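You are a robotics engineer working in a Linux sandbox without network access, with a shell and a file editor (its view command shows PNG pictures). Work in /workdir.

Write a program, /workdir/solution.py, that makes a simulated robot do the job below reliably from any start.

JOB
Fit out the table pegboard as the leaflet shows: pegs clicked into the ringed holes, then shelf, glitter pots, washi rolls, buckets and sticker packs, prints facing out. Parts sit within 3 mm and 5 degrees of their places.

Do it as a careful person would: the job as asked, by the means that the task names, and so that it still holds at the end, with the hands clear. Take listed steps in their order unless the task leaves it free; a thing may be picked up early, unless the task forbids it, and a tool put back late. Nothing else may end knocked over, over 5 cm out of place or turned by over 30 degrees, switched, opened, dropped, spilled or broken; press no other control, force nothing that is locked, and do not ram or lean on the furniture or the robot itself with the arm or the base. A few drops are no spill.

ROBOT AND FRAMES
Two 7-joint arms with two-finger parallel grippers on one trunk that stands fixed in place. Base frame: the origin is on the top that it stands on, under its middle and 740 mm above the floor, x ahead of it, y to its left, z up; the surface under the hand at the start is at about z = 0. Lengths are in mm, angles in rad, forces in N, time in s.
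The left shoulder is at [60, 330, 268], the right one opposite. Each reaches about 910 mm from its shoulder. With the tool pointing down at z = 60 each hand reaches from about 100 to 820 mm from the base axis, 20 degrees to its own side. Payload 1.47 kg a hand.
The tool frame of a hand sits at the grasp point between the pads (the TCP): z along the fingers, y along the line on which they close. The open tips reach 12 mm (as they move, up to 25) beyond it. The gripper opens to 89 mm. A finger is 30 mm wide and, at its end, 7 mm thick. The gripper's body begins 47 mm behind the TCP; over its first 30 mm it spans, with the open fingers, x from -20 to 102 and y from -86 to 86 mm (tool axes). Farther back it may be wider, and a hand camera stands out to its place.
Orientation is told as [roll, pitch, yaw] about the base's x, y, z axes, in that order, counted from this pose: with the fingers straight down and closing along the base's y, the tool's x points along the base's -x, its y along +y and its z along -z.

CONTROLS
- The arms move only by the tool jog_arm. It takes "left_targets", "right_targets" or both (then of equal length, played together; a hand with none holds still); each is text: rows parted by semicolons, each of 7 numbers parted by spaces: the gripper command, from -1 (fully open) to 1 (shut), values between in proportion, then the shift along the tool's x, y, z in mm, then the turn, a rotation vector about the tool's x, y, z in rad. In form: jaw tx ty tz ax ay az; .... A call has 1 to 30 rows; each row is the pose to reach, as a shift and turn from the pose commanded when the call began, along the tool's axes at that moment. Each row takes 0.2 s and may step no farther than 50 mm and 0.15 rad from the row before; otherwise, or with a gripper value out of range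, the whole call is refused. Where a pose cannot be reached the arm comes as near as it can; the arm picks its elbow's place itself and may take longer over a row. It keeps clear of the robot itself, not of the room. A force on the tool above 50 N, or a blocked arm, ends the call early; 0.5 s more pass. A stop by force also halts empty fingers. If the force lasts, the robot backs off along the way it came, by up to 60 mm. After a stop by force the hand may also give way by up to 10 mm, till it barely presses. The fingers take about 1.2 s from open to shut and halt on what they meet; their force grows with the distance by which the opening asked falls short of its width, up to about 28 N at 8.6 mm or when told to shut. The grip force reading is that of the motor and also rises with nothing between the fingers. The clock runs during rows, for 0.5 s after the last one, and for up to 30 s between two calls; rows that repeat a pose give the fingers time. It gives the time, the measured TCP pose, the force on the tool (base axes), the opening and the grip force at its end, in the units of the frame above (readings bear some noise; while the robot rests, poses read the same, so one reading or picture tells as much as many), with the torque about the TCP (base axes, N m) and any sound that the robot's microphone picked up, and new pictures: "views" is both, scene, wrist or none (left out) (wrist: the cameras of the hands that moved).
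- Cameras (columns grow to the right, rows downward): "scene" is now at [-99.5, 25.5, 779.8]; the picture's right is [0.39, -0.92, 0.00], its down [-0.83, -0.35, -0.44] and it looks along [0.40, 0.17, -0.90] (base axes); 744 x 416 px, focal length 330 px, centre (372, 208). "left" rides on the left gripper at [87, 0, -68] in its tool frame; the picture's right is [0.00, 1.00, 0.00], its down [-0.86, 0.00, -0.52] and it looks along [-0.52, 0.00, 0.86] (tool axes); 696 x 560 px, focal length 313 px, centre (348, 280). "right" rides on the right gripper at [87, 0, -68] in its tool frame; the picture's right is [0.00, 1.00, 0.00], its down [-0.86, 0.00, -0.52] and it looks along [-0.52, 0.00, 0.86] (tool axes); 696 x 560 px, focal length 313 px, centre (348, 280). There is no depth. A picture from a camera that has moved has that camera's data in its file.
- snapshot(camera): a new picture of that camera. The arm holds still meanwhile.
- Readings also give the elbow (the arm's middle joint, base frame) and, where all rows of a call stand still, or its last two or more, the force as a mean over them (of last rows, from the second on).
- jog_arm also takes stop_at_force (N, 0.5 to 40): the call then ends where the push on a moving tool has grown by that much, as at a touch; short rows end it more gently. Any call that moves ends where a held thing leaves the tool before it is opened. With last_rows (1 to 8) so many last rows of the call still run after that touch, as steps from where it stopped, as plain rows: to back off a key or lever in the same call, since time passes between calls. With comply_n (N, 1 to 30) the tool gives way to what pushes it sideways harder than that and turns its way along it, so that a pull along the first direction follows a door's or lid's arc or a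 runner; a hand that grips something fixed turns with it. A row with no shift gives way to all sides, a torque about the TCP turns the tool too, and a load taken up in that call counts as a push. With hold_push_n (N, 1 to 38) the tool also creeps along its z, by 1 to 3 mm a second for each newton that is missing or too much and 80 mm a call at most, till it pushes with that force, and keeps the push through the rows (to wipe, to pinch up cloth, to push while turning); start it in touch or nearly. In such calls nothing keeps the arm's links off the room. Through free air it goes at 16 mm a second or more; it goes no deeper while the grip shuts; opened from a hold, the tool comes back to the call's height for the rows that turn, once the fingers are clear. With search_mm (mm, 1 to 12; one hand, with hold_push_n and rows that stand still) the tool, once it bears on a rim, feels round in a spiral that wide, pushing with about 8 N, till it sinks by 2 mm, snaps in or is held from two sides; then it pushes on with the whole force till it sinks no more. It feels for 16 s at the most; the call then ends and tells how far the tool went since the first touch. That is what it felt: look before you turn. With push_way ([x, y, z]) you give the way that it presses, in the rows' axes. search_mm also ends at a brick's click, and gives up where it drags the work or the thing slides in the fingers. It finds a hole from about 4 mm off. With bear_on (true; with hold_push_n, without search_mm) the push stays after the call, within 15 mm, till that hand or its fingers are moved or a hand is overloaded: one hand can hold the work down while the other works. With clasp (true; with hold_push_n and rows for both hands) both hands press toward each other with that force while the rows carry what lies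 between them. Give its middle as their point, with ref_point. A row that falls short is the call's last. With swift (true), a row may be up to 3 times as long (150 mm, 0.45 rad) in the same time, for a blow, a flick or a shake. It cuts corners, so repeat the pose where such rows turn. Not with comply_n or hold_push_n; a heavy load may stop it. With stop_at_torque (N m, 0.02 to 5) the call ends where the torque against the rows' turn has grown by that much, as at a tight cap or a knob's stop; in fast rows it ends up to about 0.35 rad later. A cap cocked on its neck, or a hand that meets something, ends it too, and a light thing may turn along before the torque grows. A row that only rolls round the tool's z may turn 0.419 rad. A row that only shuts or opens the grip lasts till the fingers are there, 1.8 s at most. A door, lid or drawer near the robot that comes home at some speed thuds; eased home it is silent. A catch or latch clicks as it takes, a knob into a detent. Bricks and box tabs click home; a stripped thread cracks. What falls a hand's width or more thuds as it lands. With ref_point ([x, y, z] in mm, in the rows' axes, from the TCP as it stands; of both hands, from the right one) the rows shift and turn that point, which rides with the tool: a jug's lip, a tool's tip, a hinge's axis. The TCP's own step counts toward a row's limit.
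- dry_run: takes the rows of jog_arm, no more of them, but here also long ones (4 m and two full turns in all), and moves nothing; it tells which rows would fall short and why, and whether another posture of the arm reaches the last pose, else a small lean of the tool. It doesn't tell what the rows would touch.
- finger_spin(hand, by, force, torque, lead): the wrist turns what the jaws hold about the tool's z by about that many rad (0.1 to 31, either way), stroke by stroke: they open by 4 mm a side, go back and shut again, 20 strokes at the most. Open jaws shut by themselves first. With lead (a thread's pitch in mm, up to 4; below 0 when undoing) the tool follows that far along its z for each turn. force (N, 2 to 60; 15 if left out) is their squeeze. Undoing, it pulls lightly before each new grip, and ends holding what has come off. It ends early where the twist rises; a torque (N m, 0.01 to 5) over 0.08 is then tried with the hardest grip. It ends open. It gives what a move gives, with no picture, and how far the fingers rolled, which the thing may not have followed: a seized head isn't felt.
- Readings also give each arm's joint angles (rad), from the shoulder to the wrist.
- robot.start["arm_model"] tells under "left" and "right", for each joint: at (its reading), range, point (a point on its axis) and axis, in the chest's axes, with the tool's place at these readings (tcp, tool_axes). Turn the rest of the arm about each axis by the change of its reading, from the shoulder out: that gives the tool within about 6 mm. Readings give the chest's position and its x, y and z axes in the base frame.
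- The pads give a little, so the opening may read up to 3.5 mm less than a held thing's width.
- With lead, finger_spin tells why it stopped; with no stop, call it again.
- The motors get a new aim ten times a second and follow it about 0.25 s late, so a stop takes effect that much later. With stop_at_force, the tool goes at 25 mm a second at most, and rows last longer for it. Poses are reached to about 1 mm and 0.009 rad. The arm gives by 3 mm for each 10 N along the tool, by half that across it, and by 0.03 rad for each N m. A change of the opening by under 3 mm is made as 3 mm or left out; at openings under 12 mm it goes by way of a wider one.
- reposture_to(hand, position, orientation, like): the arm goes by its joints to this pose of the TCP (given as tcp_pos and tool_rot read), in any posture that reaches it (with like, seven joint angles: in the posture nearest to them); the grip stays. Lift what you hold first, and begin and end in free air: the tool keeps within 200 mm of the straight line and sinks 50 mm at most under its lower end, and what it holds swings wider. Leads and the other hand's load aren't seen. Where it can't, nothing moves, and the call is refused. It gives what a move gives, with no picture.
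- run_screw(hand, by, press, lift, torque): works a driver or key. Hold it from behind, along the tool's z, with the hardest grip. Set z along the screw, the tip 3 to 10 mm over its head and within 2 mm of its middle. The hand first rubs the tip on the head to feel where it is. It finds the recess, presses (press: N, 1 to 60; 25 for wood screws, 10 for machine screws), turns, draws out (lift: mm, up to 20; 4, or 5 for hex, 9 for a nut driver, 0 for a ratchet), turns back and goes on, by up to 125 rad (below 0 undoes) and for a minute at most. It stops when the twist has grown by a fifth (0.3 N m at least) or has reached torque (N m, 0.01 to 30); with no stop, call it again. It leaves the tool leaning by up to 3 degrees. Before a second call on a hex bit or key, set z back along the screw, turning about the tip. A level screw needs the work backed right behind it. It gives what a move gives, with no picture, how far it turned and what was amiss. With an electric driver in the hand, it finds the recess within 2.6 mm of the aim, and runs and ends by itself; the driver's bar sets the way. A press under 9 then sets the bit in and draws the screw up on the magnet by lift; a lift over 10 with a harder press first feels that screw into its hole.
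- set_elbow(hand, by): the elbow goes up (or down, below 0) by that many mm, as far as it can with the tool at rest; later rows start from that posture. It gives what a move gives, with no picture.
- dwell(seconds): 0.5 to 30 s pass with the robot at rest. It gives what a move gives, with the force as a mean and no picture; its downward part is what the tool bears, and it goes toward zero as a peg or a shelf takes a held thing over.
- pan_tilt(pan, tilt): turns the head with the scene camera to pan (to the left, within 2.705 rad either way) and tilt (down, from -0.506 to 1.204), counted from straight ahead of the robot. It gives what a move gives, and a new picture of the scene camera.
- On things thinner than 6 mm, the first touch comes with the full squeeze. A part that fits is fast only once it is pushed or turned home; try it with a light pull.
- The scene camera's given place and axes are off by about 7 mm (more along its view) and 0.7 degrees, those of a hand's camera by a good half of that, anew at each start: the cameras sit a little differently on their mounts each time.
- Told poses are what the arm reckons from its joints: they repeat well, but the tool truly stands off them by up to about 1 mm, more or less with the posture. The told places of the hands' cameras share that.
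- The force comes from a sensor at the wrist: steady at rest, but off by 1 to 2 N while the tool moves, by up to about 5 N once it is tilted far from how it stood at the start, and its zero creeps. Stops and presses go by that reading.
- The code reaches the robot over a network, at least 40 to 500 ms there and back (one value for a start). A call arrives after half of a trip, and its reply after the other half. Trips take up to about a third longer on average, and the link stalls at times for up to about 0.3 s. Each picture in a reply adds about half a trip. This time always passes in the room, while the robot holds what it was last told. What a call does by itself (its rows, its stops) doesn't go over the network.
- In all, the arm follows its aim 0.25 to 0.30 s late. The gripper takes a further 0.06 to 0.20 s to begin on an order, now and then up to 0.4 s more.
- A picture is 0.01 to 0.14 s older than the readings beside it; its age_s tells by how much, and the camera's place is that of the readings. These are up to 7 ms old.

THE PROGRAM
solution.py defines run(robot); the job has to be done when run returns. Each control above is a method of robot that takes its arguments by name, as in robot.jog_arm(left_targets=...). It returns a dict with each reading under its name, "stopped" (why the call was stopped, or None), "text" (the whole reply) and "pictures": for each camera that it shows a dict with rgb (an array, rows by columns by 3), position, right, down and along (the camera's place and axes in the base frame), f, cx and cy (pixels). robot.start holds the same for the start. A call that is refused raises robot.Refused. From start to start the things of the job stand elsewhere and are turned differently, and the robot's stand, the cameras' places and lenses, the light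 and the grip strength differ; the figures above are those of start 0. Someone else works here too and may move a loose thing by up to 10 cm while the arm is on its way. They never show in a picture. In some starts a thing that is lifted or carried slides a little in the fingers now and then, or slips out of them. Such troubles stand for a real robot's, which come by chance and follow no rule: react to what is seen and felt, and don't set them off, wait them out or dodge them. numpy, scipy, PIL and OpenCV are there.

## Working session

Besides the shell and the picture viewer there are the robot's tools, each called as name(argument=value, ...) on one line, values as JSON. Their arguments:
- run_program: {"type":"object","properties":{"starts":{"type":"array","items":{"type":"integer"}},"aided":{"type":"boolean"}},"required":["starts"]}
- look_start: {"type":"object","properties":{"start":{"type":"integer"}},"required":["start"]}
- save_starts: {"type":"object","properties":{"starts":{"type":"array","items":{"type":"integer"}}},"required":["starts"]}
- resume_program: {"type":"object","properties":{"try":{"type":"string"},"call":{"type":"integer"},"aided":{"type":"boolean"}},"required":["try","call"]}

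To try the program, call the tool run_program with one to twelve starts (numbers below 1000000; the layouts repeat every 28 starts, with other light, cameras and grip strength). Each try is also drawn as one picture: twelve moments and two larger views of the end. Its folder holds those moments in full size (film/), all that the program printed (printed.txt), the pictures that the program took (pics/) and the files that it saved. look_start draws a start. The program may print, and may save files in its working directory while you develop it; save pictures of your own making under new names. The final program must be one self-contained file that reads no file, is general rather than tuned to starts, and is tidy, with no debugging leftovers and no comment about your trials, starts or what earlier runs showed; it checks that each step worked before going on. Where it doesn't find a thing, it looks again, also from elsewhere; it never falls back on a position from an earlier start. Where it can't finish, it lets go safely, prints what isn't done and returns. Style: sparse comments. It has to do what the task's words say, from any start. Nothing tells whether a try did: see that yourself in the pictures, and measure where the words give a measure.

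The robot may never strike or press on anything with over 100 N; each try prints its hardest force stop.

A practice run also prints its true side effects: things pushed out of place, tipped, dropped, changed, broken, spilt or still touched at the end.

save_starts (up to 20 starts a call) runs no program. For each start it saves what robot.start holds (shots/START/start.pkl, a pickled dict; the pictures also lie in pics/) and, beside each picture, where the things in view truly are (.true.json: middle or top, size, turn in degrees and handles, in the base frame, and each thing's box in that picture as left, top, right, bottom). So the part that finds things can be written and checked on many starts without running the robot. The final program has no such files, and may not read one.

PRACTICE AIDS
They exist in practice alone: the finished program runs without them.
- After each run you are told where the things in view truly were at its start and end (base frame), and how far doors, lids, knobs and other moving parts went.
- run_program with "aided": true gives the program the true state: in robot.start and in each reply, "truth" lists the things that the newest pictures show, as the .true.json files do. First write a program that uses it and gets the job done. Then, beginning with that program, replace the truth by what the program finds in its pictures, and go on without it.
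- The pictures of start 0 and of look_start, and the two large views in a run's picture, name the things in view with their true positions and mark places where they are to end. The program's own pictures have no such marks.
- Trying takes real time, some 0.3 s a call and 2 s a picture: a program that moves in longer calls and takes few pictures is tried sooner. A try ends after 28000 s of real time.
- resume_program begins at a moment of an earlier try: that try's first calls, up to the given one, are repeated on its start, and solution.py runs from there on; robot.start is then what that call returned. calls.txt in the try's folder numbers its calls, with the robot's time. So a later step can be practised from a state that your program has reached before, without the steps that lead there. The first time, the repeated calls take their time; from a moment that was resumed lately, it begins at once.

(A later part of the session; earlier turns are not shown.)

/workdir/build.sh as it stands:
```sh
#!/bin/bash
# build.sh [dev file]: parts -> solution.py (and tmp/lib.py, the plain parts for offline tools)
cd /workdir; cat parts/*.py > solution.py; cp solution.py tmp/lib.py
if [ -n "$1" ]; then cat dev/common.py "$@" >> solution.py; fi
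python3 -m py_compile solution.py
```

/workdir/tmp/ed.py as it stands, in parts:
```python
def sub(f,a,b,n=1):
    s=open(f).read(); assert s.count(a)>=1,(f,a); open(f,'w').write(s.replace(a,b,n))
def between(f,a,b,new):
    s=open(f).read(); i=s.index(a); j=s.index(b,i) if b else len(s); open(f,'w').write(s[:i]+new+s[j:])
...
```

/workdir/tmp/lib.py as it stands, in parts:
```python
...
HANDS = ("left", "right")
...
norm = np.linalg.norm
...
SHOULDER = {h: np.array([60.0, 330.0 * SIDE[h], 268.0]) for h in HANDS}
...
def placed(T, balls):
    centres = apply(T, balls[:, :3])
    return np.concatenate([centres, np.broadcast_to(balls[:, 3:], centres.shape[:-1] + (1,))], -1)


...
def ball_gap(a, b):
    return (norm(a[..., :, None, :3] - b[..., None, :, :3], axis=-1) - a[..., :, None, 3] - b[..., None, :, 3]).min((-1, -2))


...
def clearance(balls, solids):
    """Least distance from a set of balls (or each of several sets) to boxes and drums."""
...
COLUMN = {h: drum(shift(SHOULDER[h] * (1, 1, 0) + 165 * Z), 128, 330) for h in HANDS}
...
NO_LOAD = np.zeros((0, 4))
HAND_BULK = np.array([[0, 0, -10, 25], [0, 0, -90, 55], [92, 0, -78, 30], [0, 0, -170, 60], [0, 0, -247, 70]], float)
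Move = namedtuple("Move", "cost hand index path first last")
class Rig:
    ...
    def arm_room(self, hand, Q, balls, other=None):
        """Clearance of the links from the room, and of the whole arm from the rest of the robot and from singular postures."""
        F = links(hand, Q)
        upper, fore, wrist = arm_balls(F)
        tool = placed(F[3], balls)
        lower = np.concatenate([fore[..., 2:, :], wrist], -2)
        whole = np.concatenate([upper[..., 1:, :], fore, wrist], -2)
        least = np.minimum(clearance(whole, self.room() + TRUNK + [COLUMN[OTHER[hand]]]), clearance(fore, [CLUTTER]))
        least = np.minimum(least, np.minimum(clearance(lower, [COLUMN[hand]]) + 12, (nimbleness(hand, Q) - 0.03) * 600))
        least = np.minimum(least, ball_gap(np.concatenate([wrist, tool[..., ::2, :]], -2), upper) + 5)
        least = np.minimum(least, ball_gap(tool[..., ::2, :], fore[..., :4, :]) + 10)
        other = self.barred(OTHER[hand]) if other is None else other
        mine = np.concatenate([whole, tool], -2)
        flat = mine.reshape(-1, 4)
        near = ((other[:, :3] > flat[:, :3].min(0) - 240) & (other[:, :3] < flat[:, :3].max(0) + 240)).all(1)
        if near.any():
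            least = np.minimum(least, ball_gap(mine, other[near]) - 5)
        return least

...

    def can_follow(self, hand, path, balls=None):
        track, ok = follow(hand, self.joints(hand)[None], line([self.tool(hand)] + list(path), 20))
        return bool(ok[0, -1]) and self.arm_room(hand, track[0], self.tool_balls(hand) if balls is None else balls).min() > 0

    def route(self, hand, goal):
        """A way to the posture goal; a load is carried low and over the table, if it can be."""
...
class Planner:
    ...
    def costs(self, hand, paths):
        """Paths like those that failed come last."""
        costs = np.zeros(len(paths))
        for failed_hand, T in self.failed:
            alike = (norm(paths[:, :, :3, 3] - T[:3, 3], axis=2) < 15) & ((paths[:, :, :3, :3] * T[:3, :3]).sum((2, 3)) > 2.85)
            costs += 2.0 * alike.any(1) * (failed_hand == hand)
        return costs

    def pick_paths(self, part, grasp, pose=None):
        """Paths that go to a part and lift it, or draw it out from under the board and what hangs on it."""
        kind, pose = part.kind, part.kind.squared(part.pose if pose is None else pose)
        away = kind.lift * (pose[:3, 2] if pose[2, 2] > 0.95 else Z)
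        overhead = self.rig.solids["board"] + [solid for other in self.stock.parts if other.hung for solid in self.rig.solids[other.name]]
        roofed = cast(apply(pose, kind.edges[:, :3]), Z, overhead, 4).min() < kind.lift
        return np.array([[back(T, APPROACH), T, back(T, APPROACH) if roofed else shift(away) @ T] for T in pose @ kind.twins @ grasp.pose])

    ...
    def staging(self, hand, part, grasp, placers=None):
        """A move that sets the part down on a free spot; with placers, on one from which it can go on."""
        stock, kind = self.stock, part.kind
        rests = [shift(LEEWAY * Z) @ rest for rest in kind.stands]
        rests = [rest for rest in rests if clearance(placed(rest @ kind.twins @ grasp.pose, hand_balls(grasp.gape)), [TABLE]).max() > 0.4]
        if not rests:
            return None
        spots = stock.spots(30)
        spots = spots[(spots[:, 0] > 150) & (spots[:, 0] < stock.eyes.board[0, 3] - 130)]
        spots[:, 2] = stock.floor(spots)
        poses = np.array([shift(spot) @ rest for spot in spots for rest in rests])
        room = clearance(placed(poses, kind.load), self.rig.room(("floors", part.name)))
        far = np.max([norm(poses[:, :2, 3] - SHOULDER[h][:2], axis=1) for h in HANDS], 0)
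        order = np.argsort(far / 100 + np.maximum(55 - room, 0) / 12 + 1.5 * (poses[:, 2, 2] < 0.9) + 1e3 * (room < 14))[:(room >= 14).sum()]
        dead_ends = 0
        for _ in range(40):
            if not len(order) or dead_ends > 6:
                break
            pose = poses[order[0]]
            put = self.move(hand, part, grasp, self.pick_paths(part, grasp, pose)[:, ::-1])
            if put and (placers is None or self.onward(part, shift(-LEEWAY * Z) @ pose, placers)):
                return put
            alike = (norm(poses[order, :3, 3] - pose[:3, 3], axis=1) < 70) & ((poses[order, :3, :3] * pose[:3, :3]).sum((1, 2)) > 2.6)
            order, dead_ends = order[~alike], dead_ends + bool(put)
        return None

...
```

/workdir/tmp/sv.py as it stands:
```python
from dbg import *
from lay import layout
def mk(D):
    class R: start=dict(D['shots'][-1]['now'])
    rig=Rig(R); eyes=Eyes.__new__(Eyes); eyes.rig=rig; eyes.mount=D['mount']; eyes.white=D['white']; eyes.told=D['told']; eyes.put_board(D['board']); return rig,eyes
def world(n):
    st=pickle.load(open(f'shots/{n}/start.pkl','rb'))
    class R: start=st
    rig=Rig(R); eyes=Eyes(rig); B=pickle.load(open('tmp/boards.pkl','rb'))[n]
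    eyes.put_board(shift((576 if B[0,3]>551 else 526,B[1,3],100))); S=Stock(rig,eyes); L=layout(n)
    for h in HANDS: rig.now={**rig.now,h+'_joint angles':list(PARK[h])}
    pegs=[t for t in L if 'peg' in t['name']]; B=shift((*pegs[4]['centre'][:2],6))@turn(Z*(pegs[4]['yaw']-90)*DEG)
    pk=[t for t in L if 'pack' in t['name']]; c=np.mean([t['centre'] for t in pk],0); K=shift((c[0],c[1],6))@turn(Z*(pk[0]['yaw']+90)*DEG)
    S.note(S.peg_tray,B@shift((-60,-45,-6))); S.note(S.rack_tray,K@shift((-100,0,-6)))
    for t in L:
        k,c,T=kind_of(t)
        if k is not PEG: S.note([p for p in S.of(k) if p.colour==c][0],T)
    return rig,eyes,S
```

```bash
cd /workdir && cat parts/90_job.py
```

```text
# ---------------------------------------------------------------- the job

Hold = namedtuple("Hold", "hand part grasp")
STEADY = np.array([1.5, 0.8, 1.5, 0.01, 0.02, 0.01])
SLIDING = np.array([4, 0.5, 4, 0.012, 0.12, 0.012])
HANGING = np.array([4, 1.5, 1.5, 0.05, 0.05, 0.07])
TIPPED = np.array([7, 7, 3, 0.3, 0.3, 1.5])
TOUCH, SQUEEZE, CLICK, PRESS = 6.0, 12.0, 18.0, 26.0
PECKS = np.vstack([0 * Z, 1.6 * ring_of(6), 3.0 * ring_of(12)])
THREADS = [0 * Y, 2.5 * Y, -2.5 * Y, 2.5 * Z, -2.5 * Z]


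class Job:
    def __init__(self, robot):
        self.rig = Rig(robot)
        self.eyes = Eyes(self.rig)
        self.stock = Stock(self.rig, self.eyes)
        self.planner = Planner(self.rig, self.stock)
        self.hold = None

    # ---- holding

    def keep(self, hand, part, grasp):
        self.hold = Hold(hand, part, grasp)
        self.rig.load[hand] = placed(inv(grasp.pose), part.kind.load)
        part.socket, part.hung, part.fallen = None, False, False
        self.stock.note(part, None)

    def held_pose(self):
        return self.rig.tool(self.hold.hand) @ inv(self.hold.grasp.pose)

    def grips(self, hand, grasp):
        return max(grasp.width - 4.5, 0.8) < self.rig.opening(hand) < grasp.width + 3.5

    def assure(self):
        if not self.grips(self.hold.hand, self.hold.grasp):
            raise Trouble("it slipped out of the fingers")

    def let_go(self):
        self.assure()
        hand, part, grasp = self.hold
        self.stock.note(part, self.held_pose())
        self.rig.jog(hand, opening=grasp.gape, rest=3)
        self.hold, self.rig.load[hand] = None, NO_LOAD

    def lose(self, part, position):
        part.last_seen, part.socket, part.doubted = position, None, []
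        part.fallen, part.hung, part.done = True, False, False
        self.stock.note(part, None)

    def recover(self):
        """After a trouble: a part that has left the fingers is on its place, if it was near, or else on the table."""
        self.rig.call("dwell", seconds=1.0)
        if self.hold and not self.grips(self.hold.hand, self.hold.grasp):
            (hand, part, _), pose = self.hold, self.held_pose()
            self.hold, self.rig.load[hand] = None, NO_LOAD
            self.lose(part, pose[:3, 3])
            if gap(pose, self.stock.goal(part))[0] < 45:
                part.hung, part.fallen = True, False
                self.stock.note(part, self.stock.goal(part))

    # ---- going up to things

    def fail(self, hand, T, why):
        self.planner.failed.append((hand, T))
        raise Trouble(why)

    def approach(self, move, opening=None, alone=True):
        if alone:
            self.rig.make_way(move.hand)
        if opening is not None:
            self.rig.jog(move.hand, opening=opening)
        try:
            self.rig.travel(move.hand, move.first, move.path[0])
        except Trouble as trouble:
            self.fail(move.hand, move.path[0], str(trouble))

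    def clear_for(self, hand, part, grasp, path, margin=-0.5):
        """Makes sure that the hand can go along a path, if need be by parking the other."""
        rig, balls = self.rig, hand_balls(grasp.gape)
        if rig.hand_room(line(path), balls, [part.name]).min() < margin:
            raise Trouble("the way to it is not clear")
        if not rig.can_follow(hand, path, balls):
            rig.park(OTHER[hand])
        if not rig.can_follow(hand, path, balls):
            self.fail(hand, path[0], "the arm can't follow")

    def feel(self, hand, path, force=TOUCH):
        """Goes along a path and tells whether something stopped it; the last bit is a move of its own, which makes it exact."""
        *way, before, end = [self.rig.tool(hand), *path]
        nearly = blend(end, before, min(4 / (gap(before, end)[0] + 0.1), 0.5))
        legs = [*way, before, nearly][1:], [end]
        return any(self.rig.jog(hand, leg, step=12, rest=1, stop_at_force=force) for leg in legs) or gap(self.rig.tool(hand), end)[0] > 3

    def seize(self, hand, grasp, before, at):
        rig = self.rig
        if not self.feel(hand, [blend(at, before, 0.66), at]) or gap(rig.tool(hand), at)[0] < 3:
            rig.jog(hand, opening=grasp.width - SQUEEZE, rest=3)
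            if self.grips(hand, grasp):
                return
        rig.jog(hand, opening=grasp.gape, rest=2)
        rig.jog(hand, [before], step=15)
        self.fail(hand, at, "the fingers missed it")

    # ---- looking at the work

    def watch(self, hand, part, pose, twice=True):
        """Views of a part at the fingers by this hand and the other; and what takes true poses to those this arm tells."""
        solids = self.rig.room(("floors", "surroundings", part.name))
        points = apply(pose, part.kind.edges[::len(part.kind.edges) // 12, :3])
        views = [self.eyes.view(hand), twice and self.eyes.look_across(hand, points, solids)]
        views = list(filter(None, views))
        errors = [self.eyes.anchor(view, self.stock.hiders(part) + part.kind.at(pose)) for view in views]
        return views, errors[0]

    def measure(self, views, error):
        """Finds how the part lies in the fingers."""
        self.assure()
        hand, part, grasp = self.hold
        tool, swing = inv(error) @ self.rig.tool(hand), 1 if part.misses or part.kind in (PEG, SHELF, PACK) else 0.25
        spreads = STEADY, SLIDING * (1, 1, 1, 1, swing, 1), SLIDING * (3, 1, 3, 1, 2 * swing, 1)
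        pose = retrace(part.kind, part.colour, tool @ inv(grasp.pose), views, spreads, tool, self.stock.hiders())
        self.keep(hand, part, grasp._replace(pose=inv(pose) @ tool))

    def slid(self, view, error):
        hand, part, grasp = self.hold
        tool = inv(error) @ self.rig.tool(hand)
        pose = fit(part.kind, tool @ inv(grasp.pose), [view], SLIDING / 8, tool, (1.5, 1, 0.8))
        likely, other = relocate(part.kind, part.colour, pose, [view], SLIDING, tool)
        distance, angle = gap(part.kind.aligned(other, pose), pose)
        return distance > 2.5 or angle > 3 * DEG or likely > likeness(part.kind, part.colour, pose[None], [view])[0] + 0.08

    def examine(self):
        """Looks at the held part, a peg only where in doubt; returns what takes true poses to those that the arm tells."""
        hand, part, _ = self.hold
        if part.kind is PEG and not part.misses:
            (view,), error = self.watch(hand, part, self.held_pose(), False)
            if not self.slid(view, error):
                return error
        views, error = self.watch(hand, part, self.held_pose())
        self.measure(views, error)
        if part.kind is POT:
            shelf, hiders = self.stock.shelf, self.stock.hiders(self.stock.shelf) + POT.at(self.held_pose())
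            seen = fit(SHELF, shelf.pose, views, (1, 1, 0.3, 0.004, 0.004, 0.004), shelf.pose, (2, 1.2, 0.8), hiders)
            self.stock.note(shelf, seen)
        return error

    def check(self, part, views):
        """Finds a part on the board and judges whether it is in its place; False where it is not to be seen."""
        stock, goal = self.stock, self.stock.goal(part)
        likely, pose = relocate(part.kind, part.colour, part.pose, views, HANGING, self.eyes.board, stock.hiders(part))
        part.done = False
        if likely < part.kind.sure - 0.15:
            return False
        if part.kind is POT and relocate(POT, part.colour, goal @ ON_SIDE, views, TIPPED, solids=stock.hiders(part), count=2500)[0] > likely + 0.04:
            return False
        stock.note(part, part.kind.aligned(pose, goal))
        miss, angle = (part.pose - goal)[:3, 3] @ self.eyes.board[:3, :3], gap(part.pose, goal)[1]
        limits, turned = ((4, 4, 3), 6) if part.kind is POT else ((2.1, 3, 3), 3.4) if part.mends < 2 else ((2.8, 3, 3), 4.6)
        part.done, part.trouble = (abs(miss) < limits).all() and angle < turned * DEG, "it is off its place"
        return True

    # ---- the steps

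    def pick(self, part, plan):
        rig, stock, hand, grasp = self.rig, self.stock, plan.hand, plan.grasp
        self.approach(plan.move, grasp.gape)
        views = list(filter(None, [self.eyes.view(hand), part.socket is None and self.eyes.look_beside(hand)]))
        if not stock.confirm(part, views):
            stock.doubt(part)
            stock.seek(part)
            raise Trouble("it was not where it had been")
        stock.review(views, part.fallen)
        before, at, lifted = path = self.planner.pick_paths(part, grasp)[plan.move.index]
        self.clear_for(hand, part, grasp, path, BRUSH - 1 if part.fallen else -0.5)
        stock.doubt(part)
        self.seize(hand, grasp, before, at)
        self.keep(hand, part, grasp)
        if rig.jog(hand, [blend(at, lifted, 0.3)], step=4) or rig.jog(hand, [lifted], step=15):
            raise Trouble(rig.now["stopped"])

    def slide(self, part, move):
        rig, hand, (before, start, end, _) = self.rig, move.hand, move.path
        self.approach(move, 0)
        self.planner.failed.append((hand, start))
        self.lose(part, (part.pose + end - start)[:3, 3])
        part.slides += 1
        self.feel(hand, [blend(start, before, 0.4), shift(3 * Z) @ start], 4)
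        tool = rig.tool(hand)
        if gap(tool, start)[0] < 9:
            rig.jog(hand, [tool] * 5 + [shift((end - start)[:3, 3]) @ tool], step=4, hold_push_n=4, push_way=(-tool[2, :3]).tolist())
            rig.jog(hand, [shift(5 * Z) @ rig.tool(hand)], step=4)
        self.feel(hand, [back(rig.tool(hand), 40)])

    def place(self, move):
        hand, part, _ = self.hold
        self.approach(move)
        path = self.examine() @ self.planner.place_paths(part, self.hold.grasp)[move.index]
        distance, angle = gap(path[0], self.rig.tool(hand))
        if distance < 12 and angle < 8 * DEG:
            self.put_on(path)

    def put_on(self, path):
        rig, (hand, part, grasp) = self.rig, self.hold
        self.clear_for(hand, part, grasp, path)
        clicks = rig.clicks
        {PEG: self.seat, POT: self.peck}.get(part.kind, self.thread)(hand, *path[:-1])
        self.let_go()
        self.stock.note(part, self.stock.goal(part))
        part.hung = True
        rig.jog(hand, [back(rig.tool(hand), WITHDRAW)], step=12)
        if part.kind is PEG:
            part.done, part.trouble = rig.clicks > clicks, "it has not clicked in"
        else:
            self.check(part, self.watch(hand, part, part.pose)[0])

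    def back_out(self, hand, path, why):
        self.assure()
        self.hold.part.misses += 1
        self.rig.jog(hand, path, step=8)
        raise Trouble(why)

    def seat(self, hand, before, goal):
        rig, inward, clicks = self.rig, self.eyes.board[:3, 0], self.rig.clicks
        self.feel(hand, [before, shift(-inward * 21) @ goal])
        self.assure()
        rig.jog(hand, rest=3, hold_push_n=CLICK, search_mm=4, push_way=(inward @ goal[:3, :3]).tolist())
        if rig.clicks == clicks:
            part = self.hold.part
            part.misses += 1
            error = self.examine()
            short = (inv(error) @ self.held_pose() - self.stock.goal(part))[:3, 3] @ self.eyes.board[:3, :3]
            if short[0] < -11 or norm(short[1:]) > 4:
                self.back_out(hand, [shift(-inward * 30) @ rig.tool(hand)], "the hole was not found")

    def peck(self, hand, *path):
        """Tries spots round the goal till the pot sinks into its recess."""
        rig, (*entry, goal), heights = self.rig, path, []

        def lower(offset):
            aim, raised = shift(offset) @ goal, shift(10 * Z) @ rig.tool(hand)
            rig.jog(hand, [raised, shift((raised - aim)[2, 3] * Z) @ aim], step=4, rest=1)
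            rig.jog(hand, [shift(-10 * Z) @ aim], step=2, rest=1, stop_at_force=2.5)
            self.assure()
            return (rig.tool(hand) - goal)[2, 3]

        for offset in PECKS if not self.feel(hand, entry) else ():
            heights.append(lower(offset))
            if heights[0] < 2.5 or heights[-1] < max(heights) - 7:
                return
            if heights[-1] > min(heights) + 7 and lower(PECKS[np.argmin(heights)]) < max(heights) - 7:
                return
        self.back_out(hand, [shift(20 * Z) @ rig.tool(hand)], "the recess was not found")

    def thread(self, hand, *path):
        """Takes the part in over its peg and lowers it."""
        *entry, goal = path
        for offset in THREADS:
            way = [shift(self.eyes.board[:3, :3] @ offset) @ T for T in entry]
            if not self.feel(hand, way):
                self.feel(hand, [goal], 4)
                return
            self.assure()
            self.rig.jog(hand, way[:1], step=8)
        self.back_out(hand, entry[:1], "it does not go over the peg")

    def press(self, part, plan):
        """Pushes a peg home with the shut fingers."""
        rig, hand, inward, clicks = self.rig, plan.hand, self.eyes.board[:3, 0], self.rig.clicks
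        self.approach(plan.move, 0)
        before, home = self.watch(hand, part, part.pose, False)[1] @ plan.move.path
        part.mends += 1
        touched = self.feel(hand, [before, shift(inward * 4) @ home])
        if touched:
            rig.jog(hand, rest=15, hold_push_n=PRESS + 3 * min(part.mends, 3), push_way=(inward @ home[:3, :3]).tolist())
            part.done = rig.clicks > clicks or part.mends > 1 and (rig.tool(hand) - home)[:3, 3] @ inward > -2
        rig.jog(hand, [before], step=12)
        if not touched:
            self.lose(part, part.pose[:3, 3])

    def mend(self, part, plan):
        """Looks closely at a part on the board, and sets it right where it is off."""
        hand, grasp = plan.hand, plan.grasp
        self.approach(plan.move, grasp.gape)
        views, error = self.watch(hand, part, part.pose)
        if not self.check(part, views):
            return self.lose(part, part.pose[:3, 3])
        if not part.done:
            part.mends += 1
            doubt = shift(np.clip((part.pose - self.stock.goal(part))[0, 3] / 3, -0.9, 0.9) * X * (part.kind is not POT))
            before, at, raised, *_ = path = error @ self.planner.mend_paths(part, grasp)[plan.move.index]
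            self.clear_for(hand, part, grasp, path)
            self.seize(hand, grasp, before, at)
            self.keep(hand, part, grasp)
            self.feel(hand, [raised])
            self.put_on(doubt @ self.examine() @ self.planner.place_paths(part, self.hold.grasp)[plan.move.index][-3:])

    def hand_over(self, meeting):
        rig, (giver, part, _) = self.rig, self.hold
        taker = OTHER[giver]
        self.approach(meeting.give)
        self.approach(meeting.take, meeting.grasp.gape, alone=False)
        self.measure([self.eyes.view(hand) for hand in HANDS], np.eye(4))
        at = self.held_pose() @ meeting.grasp.pose
        self.seize(taker, meeting.grasp, back(at, APPROACH), at)
        rig.jog(giver, opening=self.hold.grasp.gape, rest=3)
        rig.load[giver] = NO_LOAD
        self.keep(taker, part, meeting.grasp)
        rig.jog(giver, [back(rig.tool(giver), WITHDRAW)], step=15)

    def set_down(self, move):
        hand, part, grasp = self.hold
        self.approach(move)
        at = self.examine() @ move.path[1] @ inv(grasp.pose) @ self.hold.grasp.pose
        self.feel(hand, [shift(30 * Z) @ at, shift(-(LEEWAY + 4) * Z) @ at], 4)
        self.let_go()
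        part.fallen = True
        self.rig.jog(hand, [back(self.rig.tool(hand), APPROACH)], step=15)

    def carry_on(self):
        planner, (hand, part, grasp) = self.planner, self.hold
        move = planner.placing(hand, part, grasp)
        if move:
            return self.place(move)
        move = planner.relay(hand, part, grasp, planner.placers(part)) or planner.staging(hand, part, grasp)
        if not move:
            raise Trouble("no way to take it on")
        return (self.hand_over if isinstance(move, Meeting) else self.set_down)(move)

    def advance(self, part):
        """Takes the part one step nearer to its place."""
        if self.hold:
            return self.carry_on()
        if part.pose is None:
            return self.stock.seek(part)
        plan = self.planner.mending(part) if part.hung else self.planner.fetching(part)
        if not plan and not part.hung:
            self.stock.seek(part)
            plan = self.planner.fetching(part)
            move = not plan and part.slides < 5 and self.planner.sliding(part)
            if move:
                return self.slide(part, move)
        if not plan:
            raise Impasse("the hands can't get at it")
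        return (self.pick if not part.hung else self.press if part.kind is PEG else self.mend)(part, plan)

    def put_away(self):
        """Frees the hand: the part goes on a free spot, or else straight down."""
        for careful in (True, True, False):
            if self.hold is None:
                return
            try:
                move = careful and self.planner.staging(*self.hold)
                if move:
                    self.set_down(move)
                elif not careful:
                    hand, height = self.hold.hand, self.held_pose()[2, 3]
                    self.feel(hand, [shift(-height * Z) @ self.rig.tool(hand)])
                    self.hold.part.fallen = True
                    self.let_go()
                    self.rig.jog(hand, [shift(height * Z) @ self.rig.tool(hand)])
            except Trouble:
                self.recover()

    def work_on(self, part, patient):
        enough = min(part.troubles + 5, 15)
        for _ in range(16):
            if part.done or part.troubles >= enough or patient and self.stock.hemmed_in(part):
                break
            try:
                self.advance(part)
            except Trouble as trouble:
                part.troubles, part.trouble = part.troubles + 1, str(trouble)
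                self.recover()
                if isinstance(trouble, Impasse):
                    break
        self.put_away()

    def fit_out(self):
        for kind, patient in itertools.product((PEG, SHELF, POT, ROLL, BUCKET, PACK), (True, False, False)):
            for part in self.stock.of(kind):
                if all(need.hung for need in part.needs):
                    self.work_on(part, patient)

    def inspect(self):
        """Looks over both halves of the board; what seems amiss is no longer taken as done."""
        stock, eyes = self.stock, self.eyes
        for column in (1, 5):
            target = apply(eyes.board, hole(column, 1.4) - 30 * X)
            views = list(filter(None, (eyes.look_from(target, (24, 12, 38), 330, (a, a - 15, a + 15)) for a in (150, 210))))
            for view in views:
                eyes.anchor(view, stock.hiders())
            for part in stock.parts:
                if views and part.done and part.kind is not PEG and abs(part.pose[1, 3] - target[1]) < 2 * PITCH:
                    part.mends = max(part.mends, 2)
                    self.check(part, views)


def run(robot):
    job = Job(robot)
    try:
        job.stock.survey()
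        job.fit_out()
        job.inspect()
        job.fit_out()
        for hand in HANDS:
            job.rig.make_way(hand)
    except Trouble as trouble:
        print(f"Stopped: {trouble}.")
    for part in job.stock.parts:
        if not part.done:
            print(f"Not done: {part.name} ({part.trouble}).")
```

```bash
cd /workdir && cat tmp/ed.py tmp/pl.py tmp/hs.py tmp/hs3.py tmp/st.py dev/j.py dev/short.py; nproc; free -m
```

```text
def sub(f,a,b,n=1):
    s=open(f).read(); assert s.count(a)>=1,(f,a); open(f,'w').write(s.replace(a,b,n))
def between(f,a,b,new):
    s=open(f).read(); i=s.index(a); j=s.index(b,i) if b else len(s); open(f,'w').write(s[:i]+new+s[j:])
G,A,R,H,K,V,E,S,U,P,J=('parts/'+n+'.py' for n in '10_geom 20_arm 30_rig 40_shapes 45_kinds 50_sight 60_eyes 70_stock 75_hunt 80_plan 90_job'.split())
from sv import *
kinds=sys.argv[1].split(',')
for n in map(int,sys.argv[2:]):
    rig,eyes,S=world(n); P=Planner(rig,S); o=f'{n} x{eyes.board[0,3]:.0f} yc{eyes.board[1,3]:.0f}:'
    for p in S.parts:
        if p.pose is None: continue
        if kinds==['all'] or any(k in p.name for k in kinds):
            t0=time.time(); pl=P.fetching(p)
            how='-' if not pl else '' if P.placing(pl.hand,p,pl.grasp) else 'S' if pl.cost>10 and not P.onward(p,p.pose,P.placers(p)) else 'H'
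            o+=f' {p.name.replace(" ","")[:7]} '+(f'{how}{pl.hand[0]}{pl.cost:.1f}g{[g is pl.grasp for g in p.kind.grasps].index(True)}' if pl else 'NONE')+f'({time.time()-t0:.0f}s)'
        p.socket=None; S.note(p,S.goal(p))
    print(o,flush=True)
# drop cases: first two hunt views + truth. cases() -> (tag, job, part, views, true centre)
from st import *
import glob,re
def key(p): return {PEG:'peg',POT:f'{p.colour} glitter',ROLL:f'{p.colour} dotted',BUCKET:f'{p.colour} mini',PACK:p.name.split()[0]+' sticker',SHELF:'shelf'}[p.kind]
def listing(runs=('026','027')):
    out=[]
    for d in sorted(sum([glob.glob(f'runs/{r}_start*') for r in runs],[])):
        L=[l[4:].strip() for l in open(d+'/log.txt') if l.startswith('>>>')]
        for i,l in enumerate(L):
            m=re.match(r'DROP (.*) #(\d+) at',l)
            if m and i+2<len(L) and L[i+1].startswith('SEEK'):
                s=next((k for k in L[i+2:i+8] if k.startswith('search')),None)
                if s: out.append((d[5:8],int(d.split('start')[1]),int(m[2]),m[1],[int(x) for x in re.findall(r'(\d+)[lr]',re.search(r'v[\dlr,]+',s)[0])]))
    return out
def cases(kinds=None,only=None):
    last=None
    for run,start,call,name,vs in listing():
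        if kinds and not any(k in name for k in kinds) or only and f'{start}{name.split()[-1]}' not in only or 'peg' in name: continue
        if last!=(run,start): D=load_run(f'runs/{run}_start{start}'); last=(run,start); FV=[D['view'](i).sketch() for i,s in enumerate(D['shots']) if s['call']<=min(D['states']) and s['camera'] in HANDS]
        job=job_at(D,call); p=job.P[name]; job.hold=None; p.fallen=True; job.stock.note(p,None)
        ts=[t for j in vs for t in D['shots'][j]['truth'] if key(p) in t['name']]
        if not ts: continue
        c=np.array(ts[-1]['centre'],float); views=[D['view'](j) for j in vs]
        if sum(v.sees(c[None])[0] and not v.covered(c,job.stock.hiders(p)) for v in views)<1: continue
        job.stock.first_views=FV
        yield f'{start} {name} v{vs[0]}',job,p,views,c,ts[-1]
HARD=('113pack','119pack','133pack','144pack','145shelf','147shelf','150shelf','152shelf','155pack','161pack','133shelf')
if __name__=='__main__':
    import importlib
    n=ok=0; T=0
    for tag,job,p,views,c,t in cases(sys.argv[1].split(',') if len(sys.argv)>1 and sys.argv[1] else None,HARD if os.environ.get('HARD') else None):
        H=Hunt(job.stock,p); res=[]
        for seed in range(1,int(os.environ.get('N',2))+1):
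            H.random=R=np.random.default_rng(seed); spot=c+R.normal(0,6+.15*norm(p.kind.load[:,:3],axis=1).max(),3); spot[2]=job.stock.floor(spot[None])[0]+8
            t0=time.process_time(); l=H.search(spot,views); T+=time.process_time()-t0
            d=norm(l.pose[:3,3]-c) if l.merit else 999; res.append(f'{l.merit:.2f}/{d:3.0f}'); n+=1; ok+=d<7
        if any(int(r.split('/')[1])>=7 for r in res) or os.environ.get('ALL'): print(tag,c,'tilt',t['tilt'],res,flush=True)
    print(ok,n,'cpu',round(T/n,2))
from hs import *
ims=[]; TP=pickle.load(open('tmp/tp.pkl','rb'))
for tag,job,p,views,c,t in cases(only=('113pack','133pack','155pack')):
    H=Hunt(job.stock,p); H.random=R=np.random.default_rng(1); spot=c.copy(); spot[2]=job.stock.floor(spot[None])[0]+8; hid=job.stock.hiders(p)
    Ts=[H.search(spot+d,views).pose for d in (20*X,-40*Y,40*Y,-20*X)]
    for T in Ts+[TP[tag]]*(tag in TP) if tag in TP else Ts:
        print(tag,round(norm(T[:3,3]-c)),'L',likeness(p.kind,p.colour,T[None],views,True,hid),'col',colour_scores(p.kind,p.colour,T[None],views,hid).ravel(),'seen',sum(v.colour_match(p.kind,p.colour,T[None],hid) for v in views)[:,1,0],'out',[outline_score(p.kind,T[None],[v],hid)[0].round(2).item() for v in views],'stale %.2f'%H.staleness(T))
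    for T in Ts:
      for v in views:
        uv=v.pixels(apply(inv(v.pose),T[:3,3])).astype(int); im=np.pad(draw(v,[(p.kind,T)]),((400,400),(400,400),(0,0))); u,w=np.clip(uv,-200,800)+400; ims.append(np.clip(im[w-100:w+100,u-100:u+100]*1.2,0,255).astype(np.uint8))
sheet(ims,8)
from dbg import *
def job_at(D,call):
    st=D['states'][max(c for c in D['states'] if c<=call)]
    class R: start=dict([s for s in D['shots'] if s['call']<=max(st['calls'],1)][-1]['now'])
    Eyes.__init__=lambda s,r:setattr(s,'rig',r)
    job=Job(R); s=job.stock; e=job.eyes; e.mount=st['mount']; e.white=st['white']; e.told=st['told']; e.sightings=st['sightings']; e.put_board(st['board']); job.rig.asked=st['asked']
    for t,d in zip([*s.trays,*s.parts],st['things']): t.__dict__.update(d)
    for t,d in zip([*s.trays,*s.parts],st['things']): s.note(t,d['pose'])
    if st['hold']: job.keep(st['hold'][0],[p for p in s.parts if p.name==st['hold'][1]][0],Grasp(*st['hold'][2]))
    job.planner.failed=list(st['failed']); job.P={p.name:p for p in s.parts}
    return job
def at(run,start,call):
    D=load_run(f'runs/{run}_start{start}'); return D,job_at(D,call)
def set_arms(job,**q):
    for h,v in q.items():
        T=links(h,np.array(v,float))[3]
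        job.rig.now={**job.rig.now,h+'_joint angles':list(v),h+'_tcp_pos':T[:3,3].tolist(),h+'_tool_rot':Rotation.from_matrix(T[:3,:3]@LEVEL_TOOL).as_euler('xyz').tolist()}
def nearest(job,hand,q,w):
    B=job.rig.body(hand,np.array(q),hand_balls(w)); return sorted(((round(float(clearance(B,s)),1),n) for n,s in job.rig.solids.items() if s))[:4]
VERBOSE=False
import traceback as _tb, os as _os
def true_of(rig,part,near):
    key={PEG:'peg',POT:str(part.colour)+' glitter',ROLL:str(part.colour)+' dotted',BUCKET:str(part.colour)+' mini',PACK:part.name.split()[0]+' sticker',SHELF:'shelf'}.get(part.kind,'zzz')
    ts=[t for t in getattr(rig,'truths',[]) if key in t['name']]
    return min(ts,key=lambda t:norm(np.array(t['centre'])-near[:3,3])) if ts else None
def vs(rig,part,pose):
    if pose is None: return 'nopose'
    t=true_of(rig,part,pose)
    return 'no truth' if not t else '-' if part.kind is PEG and norm(pose[:3,3]-t['centre'])>25 else f"est-true {(pose[:3,3]-t['centre']).round(1)} yaw {t['yaw']:.0f} tilt {t['tilt']}"
def say(*a):
    LOG.write('>>> '+' '.join(map(str,a))+'\n'); LOG.flush()
ATTRS=('pose','last_seen','socket','fallen','hung','done','misses','mends','searches','slides','troubles','doubted')
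def state(job):
    s=job.stock
    return dict(calls=job.rig.calls,mount=dict(job.eyes.mount),white=dict(job.eyes.white),sightings=list(job.eyes.sightings),board=job.eyes.board,told=job.eyes.told,asked=dict(job.rig.asked),
        failed=list(job.planner.failed),things=[{a:getattr(t,a) for a in ATTRS} for t in [*s.trays,*s.parts]],
        hold=job.hold and (job.hold.hand,job.hold.part.name,tuple(job.hold.grasp)))
STATES={}
def restore(job,st):
    s=job.stock; e=job.eyes; e.mount=st['mount']; e.white=st['white']; e.told=st['told']; e.sightings=st['sightings']; e.put_board(st['board']); job.rig.asked=st['asked']; job.planner.failed=st['failed']
    for t,d in zip([*s.trays,*s.parts],st['things']): t.__dict__.update(d)
    for t,d in zip([*s.trays,*s.parts],st['things']): s.note(t,d['pose'])
    if st['hold']: job.keep(st['hold'][0],[p for p in s.parts if p.name==st['hold'][1]][0],Grasp(*st['hold'][2]))
def wrap_method(cls,name,after=None,before=None):
    f=getattr(cls,name)
    def g(self,*a,**k):
        b=before(self,*a,**k) if before else None
        r=f(self,*a,**k)
        if after: after(self,b,r,*a,**k)
        return r
    setattr(cls,name,g)
def six(T): return np.r_[T[:3,3],rotvec_of(T)/DEG].round(1)
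def mark(views,**k):
    for v in views: SHOTS[v.n].setdefault('marks',[]).append({**k,'views':[u.n for u in views],'poses':[u.pose for u in views]})
def vn(views): return 'v'+','.join(f'{v.n}{v.camera[0]}' for v in views)
LAST=[0]
_relocate=relocate
def relocate(*a,**k):
    r=_relocate(*a,**k); LAST[0]=r[0]; return r
_locate=locate
def locate(*a,**k):
    r=_locate(*a,**k); LAST[0]=r[0][0] if r else 0; return r
def lk(j,p,pose,v): return likeness(p.kind,p.colour,pose[None],v,True,j.stock.hiders(p))[0]
wrap_method(Stock,'confirm',before=lambda s,p,v:p.pose,after=lambda s,b,r,p,v:(say(f'  confirm {vn(v)} {r} L{LAST[0]:.2f} moved',(p.pose[:3,3]-b[:3,3]).round(1),vs(s.rig,p,p.pose)),mark(v,what='confirm',name=p.name,pose=p.pose,prior=b)))
wrap_method(Stock,'find',before=lambda s,t,*a:t.pose,after=lambda s,b,r,t,v,*a:(say(f'  find {t.name} {vn(v)} {r} L{LAST[0]:.2f}',None if t.pose is None else six(t.pose),'was',None if b is None else b[:3,3].round(),vs(s.rig,t,t.pose)),r and mark(v,what='find',name=t.name,pose=t.pose)))
wrap_method(Stock,'seek',before=lambda s,t:say(f'  SEEK {t.name} #{s.rig.calls} fallen {t.fallen} near',t.last_seen))
wrap_method(Job,'measure',before=lambda j,v,e:(j.hold.grasp.pose,inv(e)@j.held_pose()),after=lambda j,b,r,v,e:(say(f'  measure {vn(v)} L{lk(j,j.hold.part,inv(e)@j.held_pose(),v):.2f} slide',six(inv(j.hold.grasp.pose)@b[0])[[0,2,4]] if 0 else np.r_[(inv(j.hold.grasp.pose)-inv(b[0]))[:3,3],rotvec_of(inv(j.hold.grasp.pose)@b[0])/DEG].round(1),'arm',(apply(e,b[1][:3,3])-b[1][:3,3]).round(1),'w',j.rig.opening(j.hold.hand),vs(j.rig,j.hold.part,inv(e)@j.held_pose())),mark(v,what='measure',name=j.hold.part.name,pose=inv(e)@j.held_pose(),prior=b[1],tool=inv(e)@j.rig.tool(j.hold.hand))))
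wrap_method(Job,'slid',after=lambda j,b,r,v,e:(say(f'  slid {vn([v])} {r} L{LAST[0]:.2f} arm',(apply(e,j.held_pose()[:3,3])-j.held_pose()[:3,3]).round(1),vs(j.rig,j.hold.part,inv(e)@j.held_pose())),mark([v],what='slid',name=j.hold.part.name,pose=inv(e)@j.held_pose())))
wrap_method(Job,'peck',before=lambda j,h,*g:j.rig.calls,after=lambda j,b,r,h,*g:say('  peck',(j.rig.calls-b-2)//2,(j.rig.tool(h)[:3,3]-g[-1][:3,3]).round(1),j.rig.force(h)))
wrap_method(Job,'check',before=lambda j,p,v:p.pose,after=lambda j,b,r,p,v:(say(f'  check {p.name} {vn(v)} {r} L{LAST[0]:.2f} done {p.done} off',np.r_[(p.pose-j.stock.goal(p))[:3,3],rotvec_of(p.pose@inv(j.stock.goal(p)))/DEG].round(1),vs(j.rig,p,p.pose)),mark(v,what='check',name=p.name,pose=p.pose,prior=b)))
wrap_method(Job,'feel',after=lambda j,b,r,h,path,*a:r and say(f'  feel stopped #{j.rig.calls}',str(j.rig.now['stopped'])[:70],(j.rig.tool(h)[:3,3]-path[-1][:3,3]).round(1),j.rig.force(h)))
wrap_method(Job,'seat',before=lambda j,*a:j.rig.clicks,after=lambda j,b,r,h,_,g:say('  seat',j.rig.clicks-b,(j.rig.tool(h)[:3,3]-g[:3,3]).round(1),j.rig.force(h)))
wrap_method(Job,'press',after=lambda j,b,r,p,pl:say('  press',p.done,p.hung))
def _adv(j,p):
    STATES[j.rig.calls]=state(j); return _time.process_time()
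wrap_method(Job,'advance',before=_adv)
gi=lambda p,g:next((f'{n}{i}' for n,l in (('g',p.kind.grasps),('p',p.kind.pinches)) for i,x in enumerate(l) if x is g),'?')
def hs(H,l): return f"{l.merit:.2f}"+(f" {l.pose[:3,3].round()} {vs(H.stock.rig,H.part,l.pose)}" if l.merit else '')
wrap_method(Hunt,'search',after=lambda H,b,l,spot,v:say(f'   search {spot[:2].round()} {vn(v)}',hs(H,l)))
wrap_method(Hunt,'verify',after=lambda H,b,r,spot:say(f'   verify {r}',None if H.part.pose is None else six(H.part.pose)))
wrap_method(Hunt,'run',before=lambda H:(_time.process_time(),H.stock.rig.now['time']),after=lambda H,b,r:say(f"   hunt cpu {_time.process_time()-b[0]:.0f} t {H.stock.rig.now['time']-b[1]:.0f} found {H.part.pose is not None}"))
def _poses(s,*a): return {t.name:t.pose for t in (*s.trays,*s.parts) if t.socket is None}
def _rev(s,b,r,v,*a):
    for t in (*s.trays,*s.parts):
        p=b.get(t.name)
        if p is not None and t.pose is not None and gap(p,t.kind.aligned(t.pose,p) if t in s.parts else t.pose)[0]>3: say(f'  review {t.name} {vn(v)} moved',(t.pose-p)[:3,3].round(),vs(s.rig,t,t.pose))
wrap_method(Stock,'review',before=_poses,after=_rev)
for _n in ('pick','mend','press'): wrap_method(Job,_n,before=lambda j,p,pl,_n=_n:say(f"{_n} {p.name} t{j.rig.now['time']:.0f} #{j.rig.calls} {pl.hand} cost {pl.cost:.1f} {gi(p,pl.grasp)}"))
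for _n in ('place','hand_over','set_down'): wrap_method(Job,_n,before=lambda j,m,_n=_n:say(f" {_n} t{j.rig.now['time']:.0f} #{j.rig.calls} cost {m.cost:.1f}"))
_init=Trouble.__init__
def _tr(self,*a):
    _init(self,*a); say('  !trouble',str(a[0])[:150],_tb.extract_stack()[-2].name)
Trouble.__init__=_tr
wrap_method(Job,'recover',before=lambda j:j.hold,after=lambda j,b,r:b and not j.hold and say(f'  DROP {b.part.name} #{j.rig.calls} at',b.part.last_seen.round(),'hung',b.part.hung))
wrap_method(Stock,'survey',after=lambda s,b,r:say('survey',s.rig.now['time'],s.eyes.board[:3,3],[t.name for t in s.missing()]))
wrap_method(Job,'inspect',before=lambda j:say(f"inspect t{j.rig.now['time']:.0f} #{j.rig.calls}"))
JOBS=[]
wrap_method(Job,'__init__',after=lambda j,b,r,robot:JOBS.append(j))
if 'RESUME' in globals():
    def _i(self,rig): self.rig=rig
    Eyes.__init__=_i
    def _s(self):
        job=JOBS[0]; job.rig.calls=RESUME['calls']; job.rig.call('dwell',seconds=0.5); restore(job,RESUME)
        if job.hold: job.work_on(job.hold.part,False)
    Stock.survey=_s
_run=run
def run(robot):
    try: _run(robot)
    except Exception: print(_tb.format_exc()[-1200:]); say(_tb.format_exc())
    finally:
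        j=JOBS[0]; say('END',j.rig.now['time'],'cpu',round(_time.process_time()),'rss',__import__('resource').getrusage(0).ru_maxrss//1024,'board',j.eyes.board[:3,3].round(1),[p.name for p in j.stock.parts if not p.done]); dump(j.eyes,states=STATES)
wrap_method(Rig,'connect',before=lambda r,*a:_time.process_time(),after=lambda r,b,w,h,g,l:(w is None or _time.process_time()-b>6) and say(f'  connect {h} leeway {l} ok {w is not None} cpu {_time.process_time()-b:.0f}'))
CAP=3600
def _cap(j,p):
    if j.rig.now['time']>CAP: raise RuntimeError('time cap')
wrap_method(Job,'advance',before=_cap)

wrap_method(Job,'slide',before=lambda j,p,m:(say(f"slide {p.name} t{j.rig.now['time']:.0f} #{j.rig.calls} {m.hand} cost {m.cost:.1f} from",p.pose[:3,3].round(),'by',(m.path[2]-m.path[1])[:3,3].round(),'tool z',m.path[1][:3,2].round(2),vs(j.rig,p,p.pose))))

_R=[None]; DROPS={}; CHOSEN=[]
def _plan(j,b,r,robot):
    _R[0]=R=np.random.default_rng(int(abs(robot.start['pictures']['scene']['f']*1e4+robot.start['pictures']['scene']['position'][0]*1e3))%2**31)
    pick=lambda l:l[R.integers(len(l))]
    parts=[pick(j.stock.of(k)) for k in (ROLL,BUCKET,PACK)]
    if R.random()<.5: parts+=[j.stock.shelf,pick(j.stock.of(POT))]
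    pegs=[n for p in parts for n in p.needs if n.kind is PEG]
    CHOSEN.extend(parts+pegs)
    for p in parts+[pick(pegs),pick(pegs)]: DROPS[p.name]=int(R.random()<.55)
    say('DROPS',DROPS)
wrap_method(Job,'__init__',after=_plan)
_work=Job.work_on
Job.work_on=lambda j,p,a:_work(j,p,a) if p in CHOSEN else None
_jog=Rig.jog
def _dropjog(self,hand,path=(),opening=None,step=25.0,rest=0,**o):
    j=JOBS[0]
    if j.hold and j.hold.hand==hand and DROPS.get(j.hold.part.name)==0 and step==STRIDE+5:
        DROPS.pop(j.hold.part.name); k=int(_R[0].random()*len(path))+1; asked=self.asked[hand]
        _jog(self,hand,path[:k],step=step); _jog(self,hand,opening=j.hold.grasp.gape+25,rest=5); _jog(self,hand,opening=asked,rest=5)
        raise Trouble('dev drop')
    return _jog(self,hand,path,opening,step,rest,**o)
Rig.jog=_dropjog
CAP=3300

_put=Job.put_on
def _dropput(j,path):
    h=j.hold.hand
    if DROPS.pop(j.hold.part.name,None) is None: return _put(j,path)
    asked=j.rig.asked[h]; _jog(j.rig,h,opening=j.hold.grasp.gape+25,rest=5); _jog(j.rig,h,opening=asked,rest=5)
    raise Trouble('dev drop')
Job.put_on=_dropput
_advance=Job.advance
def _slider(j,p):
    if not j.hold and p.fallen and p.pose is not None and not p.slides and sum(q.slides for q in j.stock.parts)<2:
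        m=j.planner.sliding(p)
        if m:
            STATES[j.rig.calls]=state(j); say('forced'); return j.slide(p,m)
    return _advance(j,p)
Job.advance=_slider
2
               total        used        free      shared  buff/cache   available
Mem:            3984         350        3260          13         617        3633
Swap:              0           0           0
```

```bash
cd /workdir && cat > tmp/e.py <<'EOF'
from ed import *
sub(R,'''HAND_BULK =''','''HAND_KEEP_OUT = np.array([[0, 0, -130, 104.0]])
HAND_BULK =''')
sub(R,'''        least = np.minimum(least, ball_gap(np.concatenate([wrist''','''        least = np.minimum(least, clearance(placed(F[3], HAND_KEEP_OUT), [COLUMN[hand]]))
        least = np.minimum(least, ball_gap(np.concatenate([wrist''')
sub(R,'''def can_follow(self, hand, path, balls=None):''','''def can_follow(self, hand, path, balls=None, margin=0):''')
sub(R,'''else balls).min() > 0

    def route''','''else balls).min() > margin

    def route''')
sub(J,'''        if not rig.can_follow(hand, path, balls):
            self.fail''','''        if not rig.can_follow(hand, path, balls, -6):
            self.fail''')
between(P,'''        """Paths like those that failed come last."""''','''    def pick_paths''','''        """Paths like those that failed come last, and are given up in the end."""
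        failures = np.zeros(len(paths))
        for failed_hand, T in self.failed:
            alike = (norm(paths[:, :, :3, 3] - T[:3, 3], axis=2) < 15) & ((paths[:, :, :3, :3] * T[:3, :3]).sum((2, 3)) > 2.85)
            failures += alike.any(1) * (failed_hand == hand)
        return np.where(failures < 4, 2.0 * failures, np.inf)

''')
sub(P,'''        order = np.argsort(far / 100 + np.maximum(55 - room, 0) / 12''','''        far += 2 * np.maximum(260 - np.min([norm(poses[:, :2, 3] - SHOULDER[h][:2], axis=1) for h in HANDS], 0), 0)
        order = np.argsort(far / 100 + np.maximum(55 - room, 0) / 12''')
EOF
cd tmp && sed -i 's#parts/#/workdir/parts/#' ed.py && python e.py && cd .. && ./build.sh && export OMP_NUM_THREADS=1 && (timeout 550 python tmp/pl.py roll,pot,bucket,shelf,pack 0 2 4 6 8 10 12 14 16 18 20 22 24 26 > tmp/o1.txt 2>&1 & timeout 550 python tmp/pl.py roll,pot,bucket,shelf,pack 1 3 5 7 9 11 13 15 17 19 21 23 25 27 > tmp/o2.txt 2>&1; wait); sed 's/([0-9]*s)//g' tmp/o1.txt tmp/o2.txt
```

```text
Traceback (most recent call last):
  File "/workdir/tmp/pl.py", line 10, in <module>
    o+=f' {p.name.replace(" ","")[:7]} '+(f'{how}{pl.hand[0]}{pl.cost:.1f}g{[g is pl.grasp for g in p.kind.grasps].index(True)}' if pl else 'NONE')+f'({time.time()-t0:.0f}s)'
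                                                                            ~~~~~~~~~~~~~~~~~~~~~~~~~~~~~~~~~~~~~~~~~~~~^^^^^^
ValueError: True is not in list
1 x576 yc130: shelf Hl4.2g7 goldpot l5.4g2 pinkpot l2.9g0 bluepot l3.0g1 blackro r12.3g2 pinkrol l4.7g3 tealrol l4.1g1 tealbuc l9.3g19 redbuck l5.2g27 starpac r3.3g1 dotpack r3.4g4
3 x576 yc130: shelf Hr5.1g5 goldpot l4.1g3 pinkpot l3.6g3 bluepot l3.4g0 blackro l8.5g3 pinkrol r8.6g1 tealrol l3.8g3 tealbuc r3.3g15 redbuck r5.2g24 starpac l3.6g2 dotpack r4.6g12
5 x576 yc130: shelf Hl3.0g5 goldpot l3.1g3 pinkpot l4.2g0 bluepot l2.8g0 blackro r7.9g2 pinkrol l6.3g3 tealrol l4.4g1 tealbuc r3.6g9 redbuck l5.8g3 starpac r3.3g1 dotpack r3.4g4
Traceback (most recent call last):
  File "/workdir/tmp/pl.py", line 10, in <module>
    o+=f' {p.name.replace(" ","")[:7]} '+(f'{how}{pl.hand[0]}{pl.cost:.1f}g{[g is pl.grasp for g in p.kind.grasps].index(True)}' if pl else 'NONE')+f'({time.time()-t0:.0f}s)'
                                                                            ~~~~~~~~~~~~~~~~~~~~~~~~~~~~~~~~~~~~~~~~~~~~^^^^^^
ValueError: True is not in list
```

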